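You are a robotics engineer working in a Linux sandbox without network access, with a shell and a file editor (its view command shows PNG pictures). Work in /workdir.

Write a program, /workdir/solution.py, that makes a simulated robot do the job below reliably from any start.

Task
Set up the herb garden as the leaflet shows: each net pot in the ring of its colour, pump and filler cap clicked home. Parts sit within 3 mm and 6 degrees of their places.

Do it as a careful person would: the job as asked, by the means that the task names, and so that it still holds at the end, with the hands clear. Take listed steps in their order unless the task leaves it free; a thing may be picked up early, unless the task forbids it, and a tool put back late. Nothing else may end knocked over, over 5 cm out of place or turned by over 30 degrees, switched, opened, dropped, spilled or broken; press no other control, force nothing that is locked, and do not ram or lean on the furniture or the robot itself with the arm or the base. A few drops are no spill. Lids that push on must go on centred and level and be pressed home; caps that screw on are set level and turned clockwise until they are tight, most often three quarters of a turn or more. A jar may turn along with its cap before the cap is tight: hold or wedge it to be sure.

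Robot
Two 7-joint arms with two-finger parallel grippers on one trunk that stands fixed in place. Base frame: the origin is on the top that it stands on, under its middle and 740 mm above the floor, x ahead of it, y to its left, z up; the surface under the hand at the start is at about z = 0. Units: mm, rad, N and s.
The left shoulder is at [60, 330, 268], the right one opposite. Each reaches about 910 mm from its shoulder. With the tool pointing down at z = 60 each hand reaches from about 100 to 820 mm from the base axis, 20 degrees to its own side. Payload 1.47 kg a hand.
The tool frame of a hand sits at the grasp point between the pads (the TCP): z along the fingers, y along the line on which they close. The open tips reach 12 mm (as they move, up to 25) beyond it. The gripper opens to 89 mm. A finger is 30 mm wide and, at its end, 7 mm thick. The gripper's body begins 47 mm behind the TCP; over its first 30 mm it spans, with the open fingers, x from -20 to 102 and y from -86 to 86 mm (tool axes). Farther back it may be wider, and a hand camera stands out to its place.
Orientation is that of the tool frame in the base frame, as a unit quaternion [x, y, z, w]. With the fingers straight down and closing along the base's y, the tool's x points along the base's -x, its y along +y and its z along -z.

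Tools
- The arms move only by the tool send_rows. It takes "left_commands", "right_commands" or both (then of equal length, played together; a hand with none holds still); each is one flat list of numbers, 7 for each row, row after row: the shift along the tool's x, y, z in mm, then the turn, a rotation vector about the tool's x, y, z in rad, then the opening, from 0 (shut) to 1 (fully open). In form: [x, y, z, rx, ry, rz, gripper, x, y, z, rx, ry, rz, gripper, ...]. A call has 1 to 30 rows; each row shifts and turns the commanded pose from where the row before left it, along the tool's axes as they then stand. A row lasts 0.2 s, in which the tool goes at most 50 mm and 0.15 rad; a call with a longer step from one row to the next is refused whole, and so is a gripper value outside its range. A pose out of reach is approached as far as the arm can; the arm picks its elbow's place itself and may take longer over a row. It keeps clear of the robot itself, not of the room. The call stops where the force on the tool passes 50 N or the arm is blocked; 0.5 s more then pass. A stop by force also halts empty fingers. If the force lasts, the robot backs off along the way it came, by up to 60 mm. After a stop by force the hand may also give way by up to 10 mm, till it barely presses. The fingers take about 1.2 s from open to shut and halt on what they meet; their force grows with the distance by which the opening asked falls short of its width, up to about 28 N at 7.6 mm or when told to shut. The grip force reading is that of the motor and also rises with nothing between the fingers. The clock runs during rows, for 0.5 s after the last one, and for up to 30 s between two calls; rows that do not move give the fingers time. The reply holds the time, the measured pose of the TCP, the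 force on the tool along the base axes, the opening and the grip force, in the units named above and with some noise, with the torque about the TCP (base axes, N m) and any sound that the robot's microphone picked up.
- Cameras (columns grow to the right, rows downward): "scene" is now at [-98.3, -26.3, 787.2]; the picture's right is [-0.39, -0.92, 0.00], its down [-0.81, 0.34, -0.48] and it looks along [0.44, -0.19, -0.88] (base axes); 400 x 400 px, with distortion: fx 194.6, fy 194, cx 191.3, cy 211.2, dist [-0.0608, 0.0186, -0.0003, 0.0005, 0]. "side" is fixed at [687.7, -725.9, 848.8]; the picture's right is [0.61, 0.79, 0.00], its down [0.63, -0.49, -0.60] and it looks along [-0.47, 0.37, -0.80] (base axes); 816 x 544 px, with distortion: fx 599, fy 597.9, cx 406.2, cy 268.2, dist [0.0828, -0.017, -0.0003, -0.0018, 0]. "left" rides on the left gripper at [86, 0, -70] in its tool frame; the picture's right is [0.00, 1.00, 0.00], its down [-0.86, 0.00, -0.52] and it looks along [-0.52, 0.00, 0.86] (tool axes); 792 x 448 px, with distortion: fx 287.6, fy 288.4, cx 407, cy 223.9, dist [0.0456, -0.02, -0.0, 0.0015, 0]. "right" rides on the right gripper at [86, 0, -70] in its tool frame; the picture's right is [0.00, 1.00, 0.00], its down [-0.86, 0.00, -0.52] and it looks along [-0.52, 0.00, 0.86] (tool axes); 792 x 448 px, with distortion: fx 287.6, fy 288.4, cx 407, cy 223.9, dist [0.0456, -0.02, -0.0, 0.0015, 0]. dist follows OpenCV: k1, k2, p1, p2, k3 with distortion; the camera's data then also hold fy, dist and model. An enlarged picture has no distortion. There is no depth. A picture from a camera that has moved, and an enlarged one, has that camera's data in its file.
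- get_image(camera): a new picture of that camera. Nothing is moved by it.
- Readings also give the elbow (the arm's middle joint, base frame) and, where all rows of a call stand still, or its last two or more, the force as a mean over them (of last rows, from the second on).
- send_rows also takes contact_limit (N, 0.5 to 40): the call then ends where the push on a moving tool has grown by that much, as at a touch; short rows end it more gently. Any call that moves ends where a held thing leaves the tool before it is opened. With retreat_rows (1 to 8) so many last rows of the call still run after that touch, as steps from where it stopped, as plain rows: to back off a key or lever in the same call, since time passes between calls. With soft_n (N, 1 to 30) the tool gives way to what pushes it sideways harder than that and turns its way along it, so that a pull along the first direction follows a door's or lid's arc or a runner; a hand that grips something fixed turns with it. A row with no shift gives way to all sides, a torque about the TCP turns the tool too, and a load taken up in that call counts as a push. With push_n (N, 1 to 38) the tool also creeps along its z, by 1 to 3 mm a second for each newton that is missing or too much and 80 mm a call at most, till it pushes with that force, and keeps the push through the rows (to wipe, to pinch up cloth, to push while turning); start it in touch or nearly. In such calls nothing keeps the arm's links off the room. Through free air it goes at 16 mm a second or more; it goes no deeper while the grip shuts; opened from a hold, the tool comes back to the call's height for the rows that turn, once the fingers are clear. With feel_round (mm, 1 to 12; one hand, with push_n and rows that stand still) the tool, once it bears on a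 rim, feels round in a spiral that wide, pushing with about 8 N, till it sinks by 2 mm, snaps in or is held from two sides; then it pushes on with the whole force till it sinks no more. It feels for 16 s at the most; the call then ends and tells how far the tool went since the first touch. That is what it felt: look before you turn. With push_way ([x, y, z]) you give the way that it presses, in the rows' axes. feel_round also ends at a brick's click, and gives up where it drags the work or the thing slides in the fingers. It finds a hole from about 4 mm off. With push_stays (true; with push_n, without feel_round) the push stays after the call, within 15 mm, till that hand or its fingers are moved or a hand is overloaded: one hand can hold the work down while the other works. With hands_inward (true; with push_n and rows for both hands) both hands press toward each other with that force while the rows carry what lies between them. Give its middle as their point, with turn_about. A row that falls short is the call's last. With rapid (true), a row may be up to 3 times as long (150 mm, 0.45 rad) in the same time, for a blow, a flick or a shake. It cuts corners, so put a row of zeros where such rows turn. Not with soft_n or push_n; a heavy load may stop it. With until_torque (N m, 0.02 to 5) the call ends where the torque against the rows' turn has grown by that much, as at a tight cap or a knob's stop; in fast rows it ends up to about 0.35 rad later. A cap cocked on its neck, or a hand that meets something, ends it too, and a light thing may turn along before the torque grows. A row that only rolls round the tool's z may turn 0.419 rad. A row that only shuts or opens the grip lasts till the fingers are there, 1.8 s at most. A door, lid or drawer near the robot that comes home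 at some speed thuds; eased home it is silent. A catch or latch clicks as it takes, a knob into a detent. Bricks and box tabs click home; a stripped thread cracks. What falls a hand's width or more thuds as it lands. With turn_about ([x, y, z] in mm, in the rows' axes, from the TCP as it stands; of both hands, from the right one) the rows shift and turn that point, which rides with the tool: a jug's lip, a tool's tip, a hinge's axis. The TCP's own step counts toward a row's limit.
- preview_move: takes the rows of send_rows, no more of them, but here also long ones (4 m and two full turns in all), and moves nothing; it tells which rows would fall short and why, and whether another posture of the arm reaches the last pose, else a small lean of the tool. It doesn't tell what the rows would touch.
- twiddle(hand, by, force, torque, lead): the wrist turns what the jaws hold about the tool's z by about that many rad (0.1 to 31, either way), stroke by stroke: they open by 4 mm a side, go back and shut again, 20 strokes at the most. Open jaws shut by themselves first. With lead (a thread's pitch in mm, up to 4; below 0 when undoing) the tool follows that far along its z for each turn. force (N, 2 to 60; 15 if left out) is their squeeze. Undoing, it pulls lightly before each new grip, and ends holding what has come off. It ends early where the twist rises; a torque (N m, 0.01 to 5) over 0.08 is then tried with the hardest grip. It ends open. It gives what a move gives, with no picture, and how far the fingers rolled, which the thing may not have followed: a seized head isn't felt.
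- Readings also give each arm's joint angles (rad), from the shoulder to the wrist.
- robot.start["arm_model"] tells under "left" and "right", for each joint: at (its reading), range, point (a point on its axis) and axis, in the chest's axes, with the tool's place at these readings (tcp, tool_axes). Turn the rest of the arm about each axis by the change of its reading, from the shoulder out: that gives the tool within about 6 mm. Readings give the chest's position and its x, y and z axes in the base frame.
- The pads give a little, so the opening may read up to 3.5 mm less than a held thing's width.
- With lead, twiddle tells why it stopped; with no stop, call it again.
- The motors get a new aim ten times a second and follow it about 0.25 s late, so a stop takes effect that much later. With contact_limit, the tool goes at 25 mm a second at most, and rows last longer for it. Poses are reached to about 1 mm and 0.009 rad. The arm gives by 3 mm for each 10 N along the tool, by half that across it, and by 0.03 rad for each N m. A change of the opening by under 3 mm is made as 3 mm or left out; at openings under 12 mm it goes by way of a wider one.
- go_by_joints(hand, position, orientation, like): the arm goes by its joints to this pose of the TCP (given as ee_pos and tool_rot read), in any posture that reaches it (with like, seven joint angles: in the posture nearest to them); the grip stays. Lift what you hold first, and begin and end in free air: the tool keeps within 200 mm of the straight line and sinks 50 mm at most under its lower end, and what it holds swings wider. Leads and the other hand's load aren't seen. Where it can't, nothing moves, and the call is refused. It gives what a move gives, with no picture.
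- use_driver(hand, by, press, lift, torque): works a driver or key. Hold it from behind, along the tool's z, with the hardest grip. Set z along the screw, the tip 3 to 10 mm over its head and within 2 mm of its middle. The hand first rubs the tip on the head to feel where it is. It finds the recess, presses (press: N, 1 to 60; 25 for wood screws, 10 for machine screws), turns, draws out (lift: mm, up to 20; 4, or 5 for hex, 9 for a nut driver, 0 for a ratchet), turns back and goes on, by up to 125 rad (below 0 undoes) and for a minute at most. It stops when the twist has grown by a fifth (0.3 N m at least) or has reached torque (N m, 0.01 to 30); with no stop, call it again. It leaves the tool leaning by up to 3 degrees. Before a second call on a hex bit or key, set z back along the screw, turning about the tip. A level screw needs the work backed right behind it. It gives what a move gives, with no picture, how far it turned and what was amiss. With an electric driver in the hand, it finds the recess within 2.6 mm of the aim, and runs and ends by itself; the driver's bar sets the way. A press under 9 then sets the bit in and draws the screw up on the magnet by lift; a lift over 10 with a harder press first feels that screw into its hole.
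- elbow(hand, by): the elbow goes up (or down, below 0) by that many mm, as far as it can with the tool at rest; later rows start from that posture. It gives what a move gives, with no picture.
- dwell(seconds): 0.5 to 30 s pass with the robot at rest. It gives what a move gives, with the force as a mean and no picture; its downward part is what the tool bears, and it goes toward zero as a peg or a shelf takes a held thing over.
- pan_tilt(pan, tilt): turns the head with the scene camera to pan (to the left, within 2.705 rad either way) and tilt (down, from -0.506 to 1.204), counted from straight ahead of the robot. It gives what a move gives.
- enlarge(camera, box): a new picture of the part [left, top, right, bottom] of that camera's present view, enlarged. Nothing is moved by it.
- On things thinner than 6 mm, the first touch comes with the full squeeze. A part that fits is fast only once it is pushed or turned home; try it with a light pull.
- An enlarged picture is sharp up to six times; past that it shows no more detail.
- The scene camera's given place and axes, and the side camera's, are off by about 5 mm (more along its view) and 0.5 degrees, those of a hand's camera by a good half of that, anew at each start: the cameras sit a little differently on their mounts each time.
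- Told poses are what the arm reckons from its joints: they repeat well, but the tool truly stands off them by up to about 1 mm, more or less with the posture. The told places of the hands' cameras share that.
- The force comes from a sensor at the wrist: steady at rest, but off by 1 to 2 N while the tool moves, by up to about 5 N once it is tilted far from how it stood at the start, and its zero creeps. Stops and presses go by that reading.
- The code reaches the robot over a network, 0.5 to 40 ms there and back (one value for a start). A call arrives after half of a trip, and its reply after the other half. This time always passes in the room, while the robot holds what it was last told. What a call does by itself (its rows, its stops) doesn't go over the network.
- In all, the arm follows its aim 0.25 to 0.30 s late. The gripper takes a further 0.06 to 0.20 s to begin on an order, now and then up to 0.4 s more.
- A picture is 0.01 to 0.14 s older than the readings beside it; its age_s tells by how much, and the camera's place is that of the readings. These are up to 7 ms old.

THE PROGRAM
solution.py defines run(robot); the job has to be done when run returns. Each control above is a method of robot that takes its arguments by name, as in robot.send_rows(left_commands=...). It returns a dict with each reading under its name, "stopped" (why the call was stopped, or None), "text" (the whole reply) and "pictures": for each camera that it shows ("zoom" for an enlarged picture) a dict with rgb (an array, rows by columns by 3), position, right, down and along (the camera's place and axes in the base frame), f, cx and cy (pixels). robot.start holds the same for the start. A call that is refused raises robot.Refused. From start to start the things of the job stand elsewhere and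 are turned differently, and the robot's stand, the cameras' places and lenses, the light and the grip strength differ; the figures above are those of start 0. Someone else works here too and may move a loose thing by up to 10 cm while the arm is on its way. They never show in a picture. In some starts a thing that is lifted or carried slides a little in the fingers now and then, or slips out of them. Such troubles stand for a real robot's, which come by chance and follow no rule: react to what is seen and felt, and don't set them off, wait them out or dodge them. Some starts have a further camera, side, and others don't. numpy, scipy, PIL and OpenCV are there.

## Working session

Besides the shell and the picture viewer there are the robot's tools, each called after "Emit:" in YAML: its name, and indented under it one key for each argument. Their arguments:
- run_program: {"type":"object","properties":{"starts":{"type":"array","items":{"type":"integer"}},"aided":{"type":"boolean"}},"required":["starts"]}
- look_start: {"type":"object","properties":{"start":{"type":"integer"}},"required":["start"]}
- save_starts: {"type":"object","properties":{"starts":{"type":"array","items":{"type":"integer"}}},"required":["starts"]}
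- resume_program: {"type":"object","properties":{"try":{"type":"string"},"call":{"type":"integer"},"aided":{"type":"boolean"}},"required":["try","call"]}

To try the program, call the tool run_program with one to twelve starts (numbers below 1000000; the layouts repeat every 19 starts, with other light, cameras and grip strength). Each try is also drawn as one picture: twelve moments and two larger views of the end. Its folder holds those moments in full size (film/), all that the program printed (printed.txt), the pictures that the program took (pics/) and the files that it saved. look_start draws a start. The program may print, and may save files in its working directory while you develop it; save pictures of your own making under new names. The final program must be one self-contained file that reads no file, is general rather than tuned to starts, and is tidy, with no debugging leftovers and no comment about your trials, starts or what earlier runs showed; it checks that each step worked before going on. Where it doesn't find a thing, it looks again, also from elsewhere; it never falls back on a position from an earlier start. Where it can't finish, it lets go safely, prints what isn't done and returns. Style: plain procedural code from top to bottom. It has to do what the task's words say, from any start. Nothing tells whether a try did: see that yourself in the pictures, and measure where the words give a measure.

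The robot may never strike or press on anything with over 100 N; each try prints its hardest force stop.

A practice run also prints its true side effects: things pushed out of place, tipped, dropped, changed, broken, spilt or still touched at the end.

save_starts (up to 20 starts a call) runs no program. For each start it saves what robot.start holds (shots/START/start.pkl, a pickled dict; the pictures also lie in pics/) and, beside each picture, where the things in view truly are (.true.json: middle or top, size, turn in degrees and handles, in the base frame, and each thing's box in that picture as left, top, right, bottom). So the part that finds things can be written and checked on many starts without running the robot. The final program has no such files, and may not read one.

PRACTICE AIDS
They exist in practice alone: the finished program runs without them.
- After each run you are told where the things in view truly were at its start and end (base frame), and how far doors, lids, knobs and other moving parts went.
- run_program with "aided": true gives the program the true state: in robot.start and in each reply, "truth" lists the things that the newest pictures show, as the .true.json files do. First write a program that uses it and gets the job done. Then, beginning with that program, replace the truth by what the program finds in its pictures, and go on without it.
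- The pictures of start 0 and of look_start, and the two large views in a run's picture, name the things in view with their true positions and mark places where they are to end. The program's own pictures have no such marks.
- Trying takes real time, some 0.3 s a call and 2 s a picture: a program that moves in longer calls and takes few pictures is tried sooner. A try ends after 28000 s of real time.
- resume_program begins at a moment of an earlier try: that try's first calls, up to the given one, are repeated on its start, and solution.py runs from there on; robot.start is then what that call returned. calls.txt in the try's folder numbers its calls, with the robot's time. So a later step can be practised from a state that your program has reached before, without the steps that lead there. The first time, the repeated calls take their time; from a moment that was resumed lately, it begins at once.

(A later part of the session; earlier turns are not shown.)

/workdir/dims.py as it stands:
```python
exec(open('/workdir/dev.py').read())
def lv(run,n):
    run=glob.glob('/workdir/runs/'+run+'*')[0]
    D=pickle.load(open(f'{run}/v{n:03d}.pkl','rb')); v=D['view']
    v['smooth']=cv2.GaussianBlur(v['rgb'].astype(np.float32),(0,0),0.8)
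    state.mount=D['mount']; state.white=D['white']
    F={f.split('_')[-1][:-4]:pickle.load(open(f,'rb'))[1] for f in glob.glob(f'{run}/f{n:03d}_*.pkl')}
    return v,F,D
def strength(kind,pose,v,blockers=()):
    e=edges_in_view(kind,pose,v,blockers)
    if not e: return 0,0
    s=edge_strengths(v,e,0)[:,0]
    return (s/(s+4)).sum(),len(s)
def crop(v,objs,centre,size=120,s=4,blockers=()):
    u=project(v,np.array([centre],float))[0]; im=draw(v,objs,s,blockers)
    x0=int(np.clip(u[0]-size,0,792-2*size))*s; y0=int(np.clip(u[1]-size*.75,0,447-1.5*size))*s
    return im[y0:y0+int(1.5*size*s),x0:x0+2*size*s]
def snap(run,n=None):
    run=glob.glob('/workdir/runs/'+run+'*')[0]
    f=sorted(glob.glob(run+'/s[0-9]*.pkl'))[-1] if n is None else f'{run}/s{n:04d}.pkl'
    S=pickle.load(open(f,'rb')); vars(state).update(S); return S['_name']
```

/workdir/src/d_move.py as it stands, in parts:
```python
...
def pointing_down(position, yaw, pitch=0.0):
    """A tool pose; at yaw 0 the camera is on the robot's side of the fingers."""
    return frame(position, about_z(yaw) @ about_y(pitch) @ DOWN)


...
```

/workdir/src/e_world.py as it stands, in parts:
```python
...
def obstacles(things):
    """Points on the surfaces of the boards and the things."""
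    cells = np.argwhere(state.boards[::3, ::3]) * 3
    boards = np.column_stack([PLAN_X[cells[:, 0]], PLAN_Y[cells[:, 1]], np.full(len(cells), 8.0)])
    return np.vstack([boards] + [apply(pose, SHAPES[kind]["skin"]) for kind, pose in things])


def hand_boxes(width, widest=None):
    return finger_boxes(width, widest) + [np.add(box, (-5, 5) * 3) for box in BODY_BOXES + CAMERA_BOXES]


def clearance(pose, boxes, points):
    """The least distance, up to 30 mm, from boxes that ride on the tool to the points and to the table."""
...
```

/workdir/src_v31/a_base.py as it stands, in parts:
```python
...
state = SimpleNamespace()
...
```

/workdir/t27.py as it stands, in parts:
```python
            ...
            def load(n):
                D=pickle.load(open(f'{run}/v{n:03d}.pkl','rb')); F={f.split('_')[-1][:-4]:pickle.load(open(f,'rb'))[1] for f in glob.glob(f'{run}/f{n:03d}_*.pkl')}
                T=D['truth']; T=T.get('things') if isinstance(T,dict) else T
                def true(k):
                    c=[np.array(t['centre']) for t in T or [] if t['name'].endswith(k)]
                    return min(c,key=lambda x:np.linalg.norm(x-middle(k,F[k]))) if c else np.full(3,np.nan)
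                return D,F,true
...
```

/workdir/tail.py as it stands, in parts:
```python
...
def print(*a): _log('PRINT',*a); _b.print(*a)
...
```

Emit:
run_program:
  starts: [56,55,48,43,41,42]
  aided: true

```text
start 56: the program ran to its end; ended at 830 s after 619 calls; force stops 0; side effects: none; picture: runs/042_start56/film.png
truly, at the start (base frame, mm): red level float middle [489.0, -194.0, 43.0], turned -117.0 degrees; planting deck middle [238.0, 420.0, 32.0], turned -105.0 degrees; green net pot middle [227.0, -279.0, 30.0], turned 81.0 degrees; seed plug middle [395.0, -126.0, 35.0], turned -90.0 degrees; clear dome middle [320.0, -126.0, 26.0], turned -90.0 degrees; purple net pot middle [240.0, -126.0, 30.0], turned -90.0 degrees; seed plug middle [406.0, -225.0, 35.0], turned 132.0 degrees; clear dome middle [320.0, -202.0, 26.0], turned -90.0 degrees; yellow net pot middle [213.0, -353.0, 30.0], turned -107.0 degrees; seed plug middle [395.0, -278.0, 35.0], turned -90.0 degrees; clear dome middle [320.0, -278.0, 26.0], turned -90.0 degrees; orange net pot middle [172.0, -182.0, 22.0], turned -72.0 degrees; seed plug middle [302.0, -341.0, 35.0], turned -116.0 degrees; clear dome middle [451.0, -358.0, 26.0], turned -10.0 degrees; lamp post middle [400.0, 272.0, 93.0], turned -105.0 degrees; grow lamp middle [395.0, 462.0, 28.0], turned -90.0 degrees
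truly, at the end (base frame, mm): red level float middle [275.0, 170.0, 43.0], turned -119.0 degrees; planting deck middle [308.0, 70.0, 68.0], turned -90.0 degrees; green net pot middle [326.0, 154.0, 49.0], turned 93.0 degrees; seed plug middle [326.0, 99.0, 57.0], turned -55.0 degrees; clear dome middle [325.0, 154.0, 79.0], turned -76.0 degrees; purple net pot middle [325.0, 99.0, 49.0], turned 120.0 degrees; seed plug middle [326.0, -13.0, 57.0], turned 173.0 degrees; clear dome middle [325.0, 98.0, 79.0], turned -56.0 degrees; yellow net pot middle [325.0, 42.0, 49.0], turned -75.0 degrees; seed plug middle [325.0, 43.0, 57.0], turned -99.0 degrees; clear dome middle [325.0, 42.0, 79.0], turned -48.0 degrees; orange net pot middle [325.0, -13.0, 49.0], turned -77.0 degrees; seed plug middle [325.0, 154.0, 57.0], turned -36.0 degrees; clear dome middle [325.0, -14.0, 79.0], turned 70.0 degrees; lamp post middle [379.0, 70.0, 105.0], turned -90.0 degrees; grow lamp middle [345.0, 70.0, 184.0], turned -90.0 degrees
the fingers did not close on the purple pot
the purple pot is not where it was
The herb garden is set up.

start 55: the program ran to its end; ended at 1155 s after 3644 calls; force stops 0; side effects: none; picture: runs/042_start55/film.png
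truly, at the start (base frame, mm): red level float middle [303.0, -41.0, 43.0], turned 89.0 degrees; planting deck middle [221.0, 475.0, 32.0], turned -90.0 degrees; green net pot middle [119.0, -167.0, 22.0], turned -12.0 degrees; seed plug middle [345.0, -26.0, 35.0], turned -90.0 degrees; clear dome middle [280.0, -100.0, 26.0], turned -16.0 degrees; purple net pot middle [150.0, 243.0, 22.0], turned -102.0 degrees; seed plug middle [371.0, -94.0, 35.0], turned 163.0 degrees; clear dome middle [438.0, -205.0, 26.0], turned 0.0 degrees; yellow net pot middle [163.0, -244.0, 30.0], turned 38.0 degrees; seed plug middle [361.0, -149.0, 35.0], turned 19.0 degrees; clear dome middle [280.0, -189.0, 26.0], turned -1.0 degrees; orange net pot middle [123.0, -84.0, 17.0], turned -118.0 degrees; seed plug middle [404.0, -276.0, 35.0], turned 19.0 degrees; clear dome middle [270.0, -254.0, 26.0], turned -90.0 degrees; lamp post middle [417.0, 376.0, 93.0], turned -90.0 degrees; grow lamp middle [414.0, 503.0, 27.0], turned -141.0 degrees
truly, at the end (base frame, mm): red level float middle [225.0, 270.0, 43.0], turned 86.0 degrees; planting deck middle [257.0, 170.0, 68.0], turned -90.0 degrees; green net pot middle [275.0, 254.0, 49.0], turned 63.0 degrees; seed plug middle [345.0, -26.0, 35.0], turned -90.0 degrees; clear dome middle [280.0, -100.0, 26.0], turned -16.0 degrees; purple net pot middle [275.0, 198.0, 49.0], turned -129.0 degrees; seed plug middle [371.0, -94.0, 35.0], turned 163.0 degrees; clear dome middle [438.0, -205.0, 26.0], turned 0.0 degrees; yellow net pot middle [131.0, -259.0, 17.0], turned -51.0 degrees; seed plug middle [361.0, -149.0, 35.0], turned 19.0 degrees; clear dome middle [280.0, -189.0, 26.0], turned -1.0 degrees; orange net pot middle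 [123.0, -84.0, 17.0], turned -118.0 degrees; seed plug middle [404.0, -276.0, 35.0], turned 19.0 degrees; clear dome middle [270.0, -254.0, 26.0], turned -90.0 degrees; lamp post middle [417.0, 376.0, 93.0], turned -90.0 degrees; grow lamp middle [414.0, 503.0, 27.0], turned -141.0 degrees
the left hand did not arrive (out of reach)
the pump has slipped out
the yellow pot has slipped out
no hand can get at the yellow pot
no hand can get at the yellow pot
no hand can get at the yellow pot
no hand can get at the yellow pot
no hand can get at the yellow pot
no hand can get at the yellow pot
no hand can get at the yellow pot
no hand can get at the yellow pot
no hand can get at the yellow pot
no hand can get at the yellow pot
no hand can get at the yellow pot
no hand can get at the yellow pot
no hand can get at the yellow pot
no hand can get at the yellow pot
no hand can get at the yellow pot
the yellow pot could not be fitted
Not done: post, yellow pot, orange pot, plug 1, plug 2, plug 3, plug 4, cap, lamp, dome 1, dome 2, dome 3, dome 4

start 48: the program ran to its end; ended at 1126 s after 830 calls; force stops 2, the hardest at 55 N; side effects: none; picture: runs/042_start48/film.png
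truly, at the start (base frame, mm): red level float middle [322.0, -67.0, 43.0], turned 170.0 degrees; planting deck middle [198.0, 514.0, 32.0], turned -97.0 degrees; green net pot middle [89.0, -183.0, 22.0], turned 69.0 degrees; seed plug middle [345.0, -26.0, 35.0], turned -90.0 degrees; clear dome middle [270.0, -26.0, 26.0], turned -90.0 degrees; purple net pot middle [180.0, -46.0, 30.0], turned 90.0 degrees; seed plug middle [429.0, -163.0, 35.0], turned -65.0 degrees; clear dome middle [270.0, -102.0, 26.0], turned -90.0 degrees; yellow net pot middle [190.0, -254.0, 30.0], turned -90.0 degrees; seed plug middle [327.0, -154.0, 35.0], turned 69.0 degrees; clear dome middle [270.0, -178.0, 26.0], turned -90.0 degrees; orange net pot middle [135.0, 52.0, 22.0], turned -68.0 degrees; seed plug middle [417.0, -273.0, 35.0], turned -48.0 degrees; clear dome middle [291.0, -282.0, 26.0], turned 78.0 degrees; lamp post middle [379.0, 389.0, 93.0], turned -97.0 degrees; grow lamp middle [407.0, 552.0, 28.0], turned -108.0 degrees
truly, at the end (base frame, mm): red level float middle [225.0, 270.0, 43.0], turned -90.0 degrees; planting deck middle [257.0, 170.0, 68.0], turned -90.0 degrees; green net pot middle [275.0, 254.0, 49.0], turned 26.0 degrees; seed plug middle [276.0, 85.0, 57.0], turned -45.0 degrees; clear dome middle [275.0, 141.0, 79.0], turned -98.0 degrees; purple net pot middle [276.0, 198.0, 49.0], turned 73.0 degrees; seed plug middle [275.0, 254.0, 57.0], turned -27.0 degrees; clear dome middle [276.0, 198.0, 79.0], turned -99.0 degrees; yellow net pot middle [276.0, 142.0, 49.0], turned 14.0 degrees; seed plug middle [276.0, 142.0, 57.0], turned 100.0 degrees; clear dome middle [275.0, 254.0, 79.0], turned -70.0 degrees; orange net pot middle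 [276.0, 86.0, 49.0], turned -131.0 degrees; seed plug middle [276.0, 197.0, 57.0], turned 15.0 degrees; clear dome middle [276.0, 86.0, 79.0], turned 139.0 degrees; lamp post middle [329.0, 170.0, 105.0], turned -90.0 degrees; grow lamp middle [420.0, 542.0, 34.0], turned -98.0 degrees
the pump is not where it was
the yellow pot has slipped out
the lamp is not where it was
the lamp has slipped out
no hand can get at the lamp
the lamp is not to be seen
Not done: lamp

start 43: the program ran to its end; ended at 842 s after 642 calls; force stops 0; side effects: none; picture: runs/042_start43/film.png
truly, at the start (base frame, mm): red level float middle [400.0, -115.0, 43.0], turned 58.0 degrees; planting deck middle [217.0, 454.0, 32.0], turned -88.0 degrees; green net pot middle [190.0, -178.0, 30.0], turned -90.0 degrees; seed plug middle [345.0, -26.0, 35.0], turned -90.0 degrees; clear dome middle [270.0, -26.0, 26.0], turned -90.0 degrees; purple net pot middle [155.0, 61.0, 17.0], turned 29.0 degrees; seed plug middle [357.0, -77.0, 35.0], turned 93.0 degrees; clear dome middle [270.0, -102.0, 26.0], turned -90.0 degrees; yellow net pot middle [70.0, -216.0, 22.0], turned 134.0 degrees; seed plug middle [330.0, -156.0, 35.0], turned -143.0 degrees; clear dome middle [270.0, -178.0, 26.0], turned -90.0 degrees; orange net pot middle [174.0, -56.0, 30.0], turned 48.0 degrees; seed plug middle [415.0, -240.0, 35.0], turned 65.0 degrees; clear dome middle [218.0, -263.0, 26.0], turned -64.0 degrees; lamp post middle [415.0, 361.0, 93.0], turned -88.0 degrees; grow lamp middle [355.0, 459.0, 28.0], turned -88.0 degrees
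truly, at the end (base frame, mm): red level float middle [225.0, 270.0, 43.0], turned 103.0 degrees; planting deck middle [258.0, 170.0, 68.0], turned -90.0 degrees; green net pot middle [276.0, 254.0, 49.0], turned -92.0 degrees; seed plug middle [275.0, 253.0, 57.0], turned -32.0 degrees; clear dome middle [275.0, 254.0, 79.0], turned -72.0 degrees; purple net pot middle [276.0, 199.0, 49.0], turned 147.0 degrees; seed plug middle [275.0, 86.0, 57.0], turned 94.0 degrees; clear dome middle [276.0, 198.0, 79.0], turned -97.0 degrees; yellow net pot middle [275.0, 143.0, 49.0], turned 153.0 degrees; seed plug middle [275.0, 142.0, 57.0], turned 123.0 degrees; clear dome middle [275.0, 142.0, 79.0], turned -91.0 degrees; orange net pot middle [275.0, 86.0, 49.0], turned 78.0 degrees; seed plug middle [275.0, 199.0, 57.0], turned 126.0 degrees; clear dome middle [275.0, 85.0, 79.0], turned -38.0 degrees; lamp post middle [328.0, 170.0, 105.0], turned -90.0 degrees; grow lamp middle [295.0, 170.0, 184.0], turned -90.0 degrees
the float cannot be put in from this grip
the fingers did not close on the plug 3
the plug 3 is not where it was
The herb garden is set up.

start 41: the program ran to its end; ended at 848 s after 615 calls; force stops 0; side effects: none; picture: runs/042_start41/film.png
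truly, at the start (base frame, mm): red level float middle [385.0, -71.0, 43.0], turned -100.0 degrees; planting deck middle [201.0, 459.0, 32.0], turned -82.0 degrees; green net pot middle [190.0, -178.0, 30.0], turned -90.0 degrees; seed plug middle [353.0, 3.0, 35.0], turned 53.0 degrees; clear dome middle [246.0, -20.0, 26.0], turned -157.0 degrees; purple net pot middle [159.0, 112.0, 22.0], turned 3.0 degrees; seed plug middle [322.0, -128.0, 35.0], turned -90.0 degrees; clear dome middle [270.0, -102.0, 26.0], turned -90.0 degrees; yellow net pot middle [23.0, -235.0, 22.0], turned -37.0 degrees; seed plug middle [345.0, -178.0, 35.0], turned -90.0 degrees; clear dome middle [270.0, -178.0, 26.0], turned -90.0 degrees; orange net pot middle [75.0, -76.0, 22.0], turned 100.0 degrees; seed plug middle [257.0, -276.0, 35.0], turned 45.0 degrees; clear dome middle [423.0, -261.0, 26.0], turned 174.0 degrees; lamp post middle [407.0, 386.0, 93.0], turned -82.0 degrees; grow lamp middle [380.0, 553.0, 19.0], turned 38.0 degrees
truly, at the end (base frame, mm): red level float middle [225.0, 270.0, 43.0], turned -53.0 degrees; planting deck middle [257.0, 170.0, 68.0], turned -90.0 degrees; green net pot middle [276.0, 254.0, 49.0], turned -90.0 degrees; seed plug middle [276.0, 87.0, 57.0], turned 66.0 degrees; clear dome middle [276.0, 198.0, 79.0], turned -150.0 degrees; purple net pot middle [275.0, 198.0, 49.0], turned -74.0 degrees; seed plug middle [276.0, 253.0, 57.0], turned -65.0 degrees; clear dome middle [275.0, 141.0, 79.0], turned -99.0 degrees; yellow net pot middle [276.0, 142.0, 49.0], turned -68.0 degrees; seed plug middle [276.0, 141.0, 57.0], turned -52.0 degrees; clear dome middle [275.0, 254.0, 79.0], turned -70.0 degrees; orange net pot middle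 [275.0, 87.0, 49.0], turned 167.0 degrees; seed plug middle [276.0, 198.0, 57.0], turned 91.0 degrees; clear dome middle [275.0, 86.0, 79.0], turned -140.0 degrees; lamp post middle [328.0, 170.0, 105.0], turned -90.0 degrees; grow lamp middle [295.0, 170.0, 184.0], turned -90.0 degrees
the float cannot be put in from this grip
the dome 4 is not where it was
The herb garden is set up.

start 42: the program ran to its end; ended at 756 s after 560 calls; force stops 0; side effects: none; picture: runs/042_start42/film.png
truly, at the start (base frame, mm): red level float middle [428.0, -474.0, 43.0], turned -75.0 degrees; planting deck middle [247.0, 254.0, 32.0], turned -101.0 degrees; green net pot middle [238.0, -447.0, 30.0], turned -113.0 degrees; seed plug middle [418.0, -211.0, 13.0], turned 180.0 degrees; clear dome middle [314.0, -250.0, 26.0], turned -177.0 degrees; purple net pot middle [240.0, -276.0, 30.0], turned -90.0 degrees; seed plug middle [478.0, -284.0, 35.0], turned -81.0 degrees; clear dome middle [320.0, -352.0, 26.0], turned -90.0 degrees; yellow net pot middle [136.0, -491.0, 22.0], turned 170.0 degrees; seed plug middle [397.0, -399.0, 35.0], turned 124.0 degrees; clear dome middle [327.0, -422.0, 26.0], turned 8.0 degrees; orange net pot middle [166.0, -207.0, 22.0], turned -133.0 degrees; seed plug middle [429.0, -526.0, 35.0], turned -146.0 degrees; clear dome middle [322.0, -520.0, 26.0], turned 56.0 degrees; lamp post middle [419.0, 118.0, 93.0], turned -101.0 degrees; grow lamp middle [383.0, 227.0, 28.0], turned -101.0 degrees
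truly, at the end (base frame, mm): red level float middle [275.0, 20.0, 43.0], turned -69.0 degrees; planting deck middle [307.0, -79.0, 68.0], turned -90.0 degrees; green net pot middle [326.0, 5.0, 49.0], turned -45.0 degrees; seed plug middle [325.0, 5.0, 57.0], turned -160.0 degrees; clear dome middle [324.0, -108.0, 79.0], turned 165.0 degrees; purple net pot middle [325.0, -51.0, 49.0], turned -26.0 degrees; seed plug middle [326.0, -52.0, 57.0], turned -7.0 degrees; clear dome middle [325.0, -52.0, 79.0], turned -31.0 degrees; yellow net pot middle [325.0, -108.0, 49.0], turned -28.0 degrees; seed plug middle [325.0, -107.0, 57.0], turned 171.0 degrees; clear dome middle [326.0, 5.0, 79.0], turned 106.0 degrees; orange net pot middle [325.0, -163.0, 49.0], turned -171.0 degrees; seed plug middle [324.0, -164.0, 57.0], turned -86.0 degrees; clear dome middle [325.0, -164.0, 79.0], turned 157.0 degrees; lamp post middle [379.0, -80.0, 105.0], turned -180.0 degrees; grow lamp middle [345.0, -80.0, 184.0], turned -90.0 degrees
The herb garden is set up.
```

```bash
cd /workdir; sed -n '/== install lamp/,$p' runs/042_start48/log.txt | grep -v "preview\|joints left \[\|joints right \[" | cut -c1-330 | head -40; grep -n "50 N\|force on the tool passed\|stopped in" runs/042_start48/log.txt | grep -v "as was asked" | cut -c1-400
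```

```text
[647 886s] == install lamp
[649 886s]  plan lamp [438.0, 544.2, 45.0] yaw -17.8 lean 4.1 -> left w 24.6 pitch 0.00 polar [424.51, 0.54, 56.71, -0.85, -0.02, 0.07] rest None 0.5s
[652 893s]    v113 lamp e0.33 m0.00 [439.2, 547.3, 46.9] yaw -20.3 lean 8.9 | err [1.6, 0.5, 0.1] true z [-23.0, 80.0] tilt 16
[652 893s]    at left [426.9 553.6 125.7] F [-0.2, 0.8, -0.9] j [0.131, 0.079, -0.693, 2.271, 0.089, 0.885, -0.935]
[652 893s] PRINT the lamp is not where it was
[661 900s]    v116 lamp e0.27 m0.00 [690.4, 430.7, 102.8] yaw 72.5 lean 23.8 | err [279.4, -146.2, 45.4] true z [-23.0, 80.0] tilt 16
[661 900s]  search lamp [438.6, 552.6, 47.4] yaw -13.2 lean 16.1 7.9s
[670 916s]  search lamp [438.8, 552.8, 48.3] yaw -12.9 lean 16.4 3.8s
[672 916s]  plan lamp [438.8, 552.8, 48.3] yaw -12.9 lean 16.4 -> left w 24.6 pitch 0.00 polar [429.76, 0.56, 58.12, -0.8, -0.24, 0.16] rest None 0.5s
[675 924s]    v120 lamp e0.73 m1.50 [438.0, 553.6, 49.2] yaw -12.6 lean 16.7 | err [0.7, -0.0, 0.1] true z [-23.0, 80.0] tilt 16
[675 924s]    at left [423.3 579.7 125.4] F [-0.2, 0.8, -0.7] j [-0.028, 0.234, -0.707, 2.107, 0.408, 1.1, -1.206]
[678 929s]    jaws 14.6 -> 24.8 26.0
[682 931s]    rows {} pos [429.0, 531.0, 235.7] F [-0.2, 0.8, -1.1] w 14.7 | left joints allow a turn about the tool's z of: [2.094, -3.84] heard: thud stopped in row 6 (left hand): the held thing left the tool; the commanded pose is now the measured one
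[682 933s]   !! travel the lamp has slipped out
[682 933s] PRINT the lamp has slipped out
[692 941s]    v123 lamp e0.21 m0.00 [655.4, 330.6, 99.3] yaw -107.0 lean 13.0 | err [245.4, -185.9, 40.6] true z [0.0, 68.0] tilt 158
[692 941s]    v123 lamp e0.19 m0.00 [690.5, 429.4, 99.9] yaw 79.2 lean 28.8 | err [268.3, -131.2, 34.2] true z [0.0, 68.0] tilt 158
[692 941s]  search lamp None 5.9s
[730 977s]  search lamp [678.8, 276.5, 32.0] yaw -3.7 lean 10.2 12.0s
[734 990s]    rows {} pos [653.0, 273.0, 231.9] F [0.5, 0.7, -0.5] w 14.7 | left joints allow a turn about the tool's z of: [2.094, -4.538] stops so far: 1, the hardest at 55 N stopped in row 24 (left hand): the force on the tool passed its limit at 55 N (the readings are from after the stop); the commanded pose is now the measu
[734 996s]   !! travel the left hand did not arrive (stopped in row 24 (left hand): the force on the tool passed its limit at 55 N (the readings are from after the stop); the commanded pose is now the measured one)
[740 1002s]    rows {} pos [654.3, 277.9, 229.0] F [0.5, 0.3, 0.3] w 14.7 | left joints allow a turn about the tool's z of: [4.014, -2.443] stops so far: 2, the hardest at 55 N stopped in row 19 (left hand): the force on the tool passed its limit at 51 N (the readings are from after the stop); the commanded pose is now the measu
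[740 1007s]   !! travel the left hand did not arrive (stopped in row 19 (left hand): the force on the tool passed its limit at 51 N (the readings are from after the stop); the commanded pose is now the measured one)
[740 1007s]    v136 lamp e0.29 m0.00 [698.6, 156.0, 31.6] yaw -0.2 lean 3.6 | err [248.2, -385.5, -23.2] true z [0.0, 68.0] tilt 158
[740 1007s]    v136 lamp e0.40 m0.00 [704.7, 148.9, 44.1] yaw 0.2 lean 17.6 | err [249.0, -391.4, 1.1] true z [0.0, 68.0] tilt 158
[740 1007s]    v136 lamp e0.42 m1.41 [590.8, 148.2, 51.1] yaw -179.7 lean 16.8 | err [195.6, -394.4, -10.2] true z [0.0, 68.0] tilt 158
[740 1007s]    v136 lamp e0.12 m0.00 [574.9, 165.3, 50.3] yaw -179.4 lean 17.0 | err [179.9, -378.0, -10.8] true z [0.0, 68.0] tilt 158
[740 1007s]    v136 lamp e0.43 m1.04 [709.1, 222.6, 59.6] yaw 0.2 lean 17.1 | err [253.4, -318.5, 16.6] true z [0.0, 68.0] tilt 158
[740 1007s]    v136 lamp e0.45 m1.20 [601.9, 230.5, 88.8] yaw -179.7 lean 16.9 | err [206.7, -312.3, 27.5] true z [0.0, 68.0] tilt 158
[740 1007s]    v136 lamp e0.27 m0.00 [704.6, 164.1, 72.1] yaw -0.0 lean 6.1 | err [255.2, -377.7, 15.9] true z [0.0, 68.0] tilt 158
[740 1007s]    v136 lamp e0.44 m1.34 [602.0, 154.6, 87.9] yaw -179.8 lean 17.3 | err [206.7, -386.0, 26.5] true z [0.0, 68.0] tilt 158
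[740 1007s]    v136 lamp e0.42 m0.00 [716.7, 239.7, 84.8] yaw 0.2 lean 16.9 | err [261.0, -302.9, 41.8] true z [0.0, 68.0] tilt 158
[740 1007s]    v136 lamp e0.32 m0.00 [718.9, 232.3, 97.7] yaw 0.5 lean 1.6 | err [267.7, -310.3, 44.1] true z [0.0, 68.0] tilt 158
[740 1007s]    v136 lamp e0.34 m0.00 [605.5, 235.4, 100.4] yaw -179.8 lean 17.5 | err [209.9, -306.5, 38.8] true z [0.0, 68.0] tilt 158
[740 1007s]    v136 lamp e0.44 m1.18 [607.0, 234.7, 105.4] yaw -179.7 lean 17.0 | err [211.8, -308.0, 44.1] true z [0.0, 68.0] tilt 158
[740 1007s]  search lamp [590.8, 148.2, 51.1] yaw -179.7 lean 16.8 1.3s
[740 1007s]  plan lamp [590.8, 148.2, 51.1] yaw -179.7 lean 16.8 -> NONE 0.1s
[740 1007s]  plan lamp [590.8, 148.2, 51.1] yaw -179.7 lean 16.8 -> NONE 0.1s
[740 1007s] PRINT no hand can get at the lamp
[750 1019s]  search lamp None 10.9s
171:[313 428s]    rows {} pos [326.9, 105.9, 232.9] F [-0.1, -0.3, -0.9] w 37.3 | right joints allow a turn about the tool's z of: [2.618, -4.014] heard: thud stopped in row 16 (right hand): the held thing left the tool; the commanded pose is now the measured one
403:[682 931s]    rows {} pos [429.0, 531.0, 235.7] F [-0.2, 0.8, -1.1] w 14.7 | left joints allow a turn about the tool's z of: [2.094, -3.84] heard: thud stopped in row 6 (left hand): the held thing left the tool; the commanded pose is now the measured one
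411:[734 990s]    rows {} pos [653.0, 273.0, 231.9] F [0.5, 0.7, -0.5] w 14.7 | left joints allow a turn about the tool's z of: [2.094, -4.538] stops so far: 1, the hardest at 55 N stopped in row 24 (left hand): the force on the tool passed its limit at 55 N (the readings are from after the stop); the commanded pose is now the measured one
412:[734 996s]   !! travel the left hand did not arrive (stopped in row 24 (left hand): the force on the tool passed its limit at 55 N (the readings are from after the stop); the commanded pose is now the measured one)
413:[740 1002s]    rows {} pos [654.3, 277.9, 229.0] F [0.5, 0.3, 0.3] w 14.7 | left joints allow a turn about the tool's z of: [4.014, -2.443] stops so far: 2, the hardest at 55 N stopped in row 19 (left hand): the force on the tool passed its limit at 51 N (the readings are from after the stop); the commanded pose is now the measured one
414:[740 1007s]   !! travel the left hand did not arrive (stopped in row 19 (left hand): the force on the tool passed its limit at 51 N (the readings are from after the stop); the commanded pose is now the measured one)
```

```bash
cd /workdir; sed -n '/== install yellow/,$p' runs/042_start55/log.txt | grep -v "joints left \[\|joints right \[" | cut -c1-250 | awk '/preview/{n++; if(n>6) next} {print}' | head -34
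```

```text
[372 529s] == install yellow pot
[375 533s]    UNTWIST left [-1.025, -0.52, 0.005, 2.093, 0.009, 1.567, -1.019] 
[377 537s]  plan yellow pot [161.5, -244.4, 8.0] yaw 0.0 lean 0.0 -> right w 42 pitch -0.30 polar [139.6, 0.7, 66.04, -0.08, 0.03, 0.3] rest [510.0, -280.0, 0.0] yaw 180.0 lean 0.0 1.9s
[380 544s]    v64 yellow pot e0.89 m1.59 [161.9, -244.1, 9.2] yaw -144.9 lean 0.2 | err [-1.2, -0.1, 1.2] true z [8.0, 52.0] tilt 0
[380 544s]    at right [ 183.5 -229.7  132.3] F [0.5, 0.1, 0.0] j [-0.19, -1.1, 0.843, 2.885, 0.595, 1.531, -0.571]
[383 549s]    jaws 38.0 -> 40.3 17.6
[384 549s]    rows {} pos [166.6, -240.4, 117.0] F [0.3, 0.3, 0.1] w 38.0 | right joints allow a turn about the tool's z of: [2.618, -2.967] stopped in row 5 (right hand): the held thing left the tool; the commanded pose is now the measured one
[384 550s] PRINT the yellow pot has slipped out
[394 559s]  search yellow pot [151.4, -255.8, 15.1] yaw 179.5 lean 80.2 5.5s
[395 559s]    preview fall short: row 5, 6 (row 5: the arm would meet the robot's body; short by 29.0 mm and 0.349 rad; no clear posture reaches the las
[396 559s]    preview fall short: row 8, 9 (row 8: the arm would meet the robot's body; short by 30.0 mm and 0.0 rad; no clear posture reaches the last 
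[397 559s]    preview fall short: row 7 (row 7: the arm would meet the robot's body; short by 30.0 mm and 0.0 rad; no clear posture reaches the last pos
[398 559s]    preview fall short: row 5, 6 (row 5: the arm would meet the robot's body; short by 21.0 mm and 0.297 rad; no clear posture reaches the las
[399 559s]    preview fall short: row 8, 9 (row 8: the arm would meet the robot's body; short by 20.0 mm and 0.0 rad; no clear posture reaches the last 
[400 559s]    preview fall short: row 7 (row 7: the arm would meet the robot's body; short by 31.0 mm and 0.0 rad; no clear posture reaches the last pos
[454 559s]   !! travel the right hand has no free way
[514 559s]   !! travel the right hand has no free way
[574 559s]   !! travel the right hand has no free way
[574 559s]  search yellow pot [151.4, -255.8, 15.1] yaw 179.5 lean 80.2 5.6s
[584 559s]  plan yellow pot [151.4, -255.8, 15.1] yaw 179.5 lean 80.2 -> NONE 0.9s
[602 559s]  plan yellow pot [151.4, -255.8, 15.1] yaw 179.5 lean 80.2 -> NONE 0.7s
[602 559s] PRINT no hand can get at the yellow pot
[611 598s]  search yellow pot [150.9, -256.2, 14.0] yaw -179.7 lean 78.5 5.4s
[671 598s]   !! travel the right hand has no free way
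[731 598s]   !! travel the right hand has no free way
[791 598s]   !! travel the right hand has no free way
[791 598s]  search yellow pot [150.9, -256.2, 14.0] yaw -179.7 lean 78.5 5.4s
[799 598s]  plan yellow pot [150.9, -256.2, 14.0] yaw -179.7 lean 78.5 -> NONE 0.9s
[815 598s]  plan yellow pot [150.9, -256.2, 14.0] yaw -179.7 lean 78.5 -> NONE 0.7s
[815 598s] PRINT no hand can get at the yellow pot
[824 636s]  search yellow pot [150.8, -255.9, 13.8] yaw 175.4 lean 78.3 5.7s
[884 636s]   !! travel the right hand has no free way
[944 636s]   !! travel the right hand has no free way
[1004 636s]   !! travel the right hand has no free way
```

```bash
cd /workdir; ls runs/042_start48/s*.pkl | tail -2; ls runs/042_start55/s*.pkl | tail -2; python - <<'E'
exec(open('dims.py').read())
ims=[cv2.resize(lv('042_start48',n)[0]['rgb'],(792,448)) for n in (121,122,123,136)]
cv2.imwrite('pics/a.png',np.vstack([np.hstack(ims[:2]),np.hstack(ims[2:])])[...,::-1])
snap('042_start48'); print([ (k,p[:3,3].round()) for k,p in state.fixtures])
pose=pointing_down((653,273,232),np.pi+np.arctan2(-57,593))
print('clearance at the stop',clearance(pose,hand_boxes(14.7),obstacles([f for f in state.fixtures if f[0]=='leaflet'])))
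# goal clearances of all viewpoints in earlier runs
import collections
low=[]
for R in sorted(glob.glob('runs/039*')+glob.glob('runs/042*')):
    vars(state).update(pickle.load(open(sorted(glob.glob(R+'/s[0-9]*.pkl'))[0],'rb')))
    for f in sorted(glob.glob(R+'/v*.pkl')):
        D=pickle.load(open(f,'rb')); n=int(f[-7:-4])
        if n<13 or D['held']: continue
        c=clearance(D['view']['tool'],hand_boxes(D['width']),obstacles([e for e in D['scenery'] if e[0] not in('column','pole')]))
        if c<15: low.append(f"{R[5:]}:v{n}:{c:.0f}")
print(low)
E
```

```text
runs/042_start48/s0644.pkl
runs/042_start48/s0647.pkl
runs/042_start55/s0331.pkl
runs/042_start55/s0372.pkl
[('pole', array([0., 0., 0.])), ('column', array([ 60., 330.,   0.])), ('column', array([  60., -330.,    0.])), ('leaflet', array([462., 170.,   0.])), ('rack', array([379., 390.,   8.]))]
clearance at the stop 7.347114260093804
['042_start48:v136:0', '042_start56:v34:14']
```

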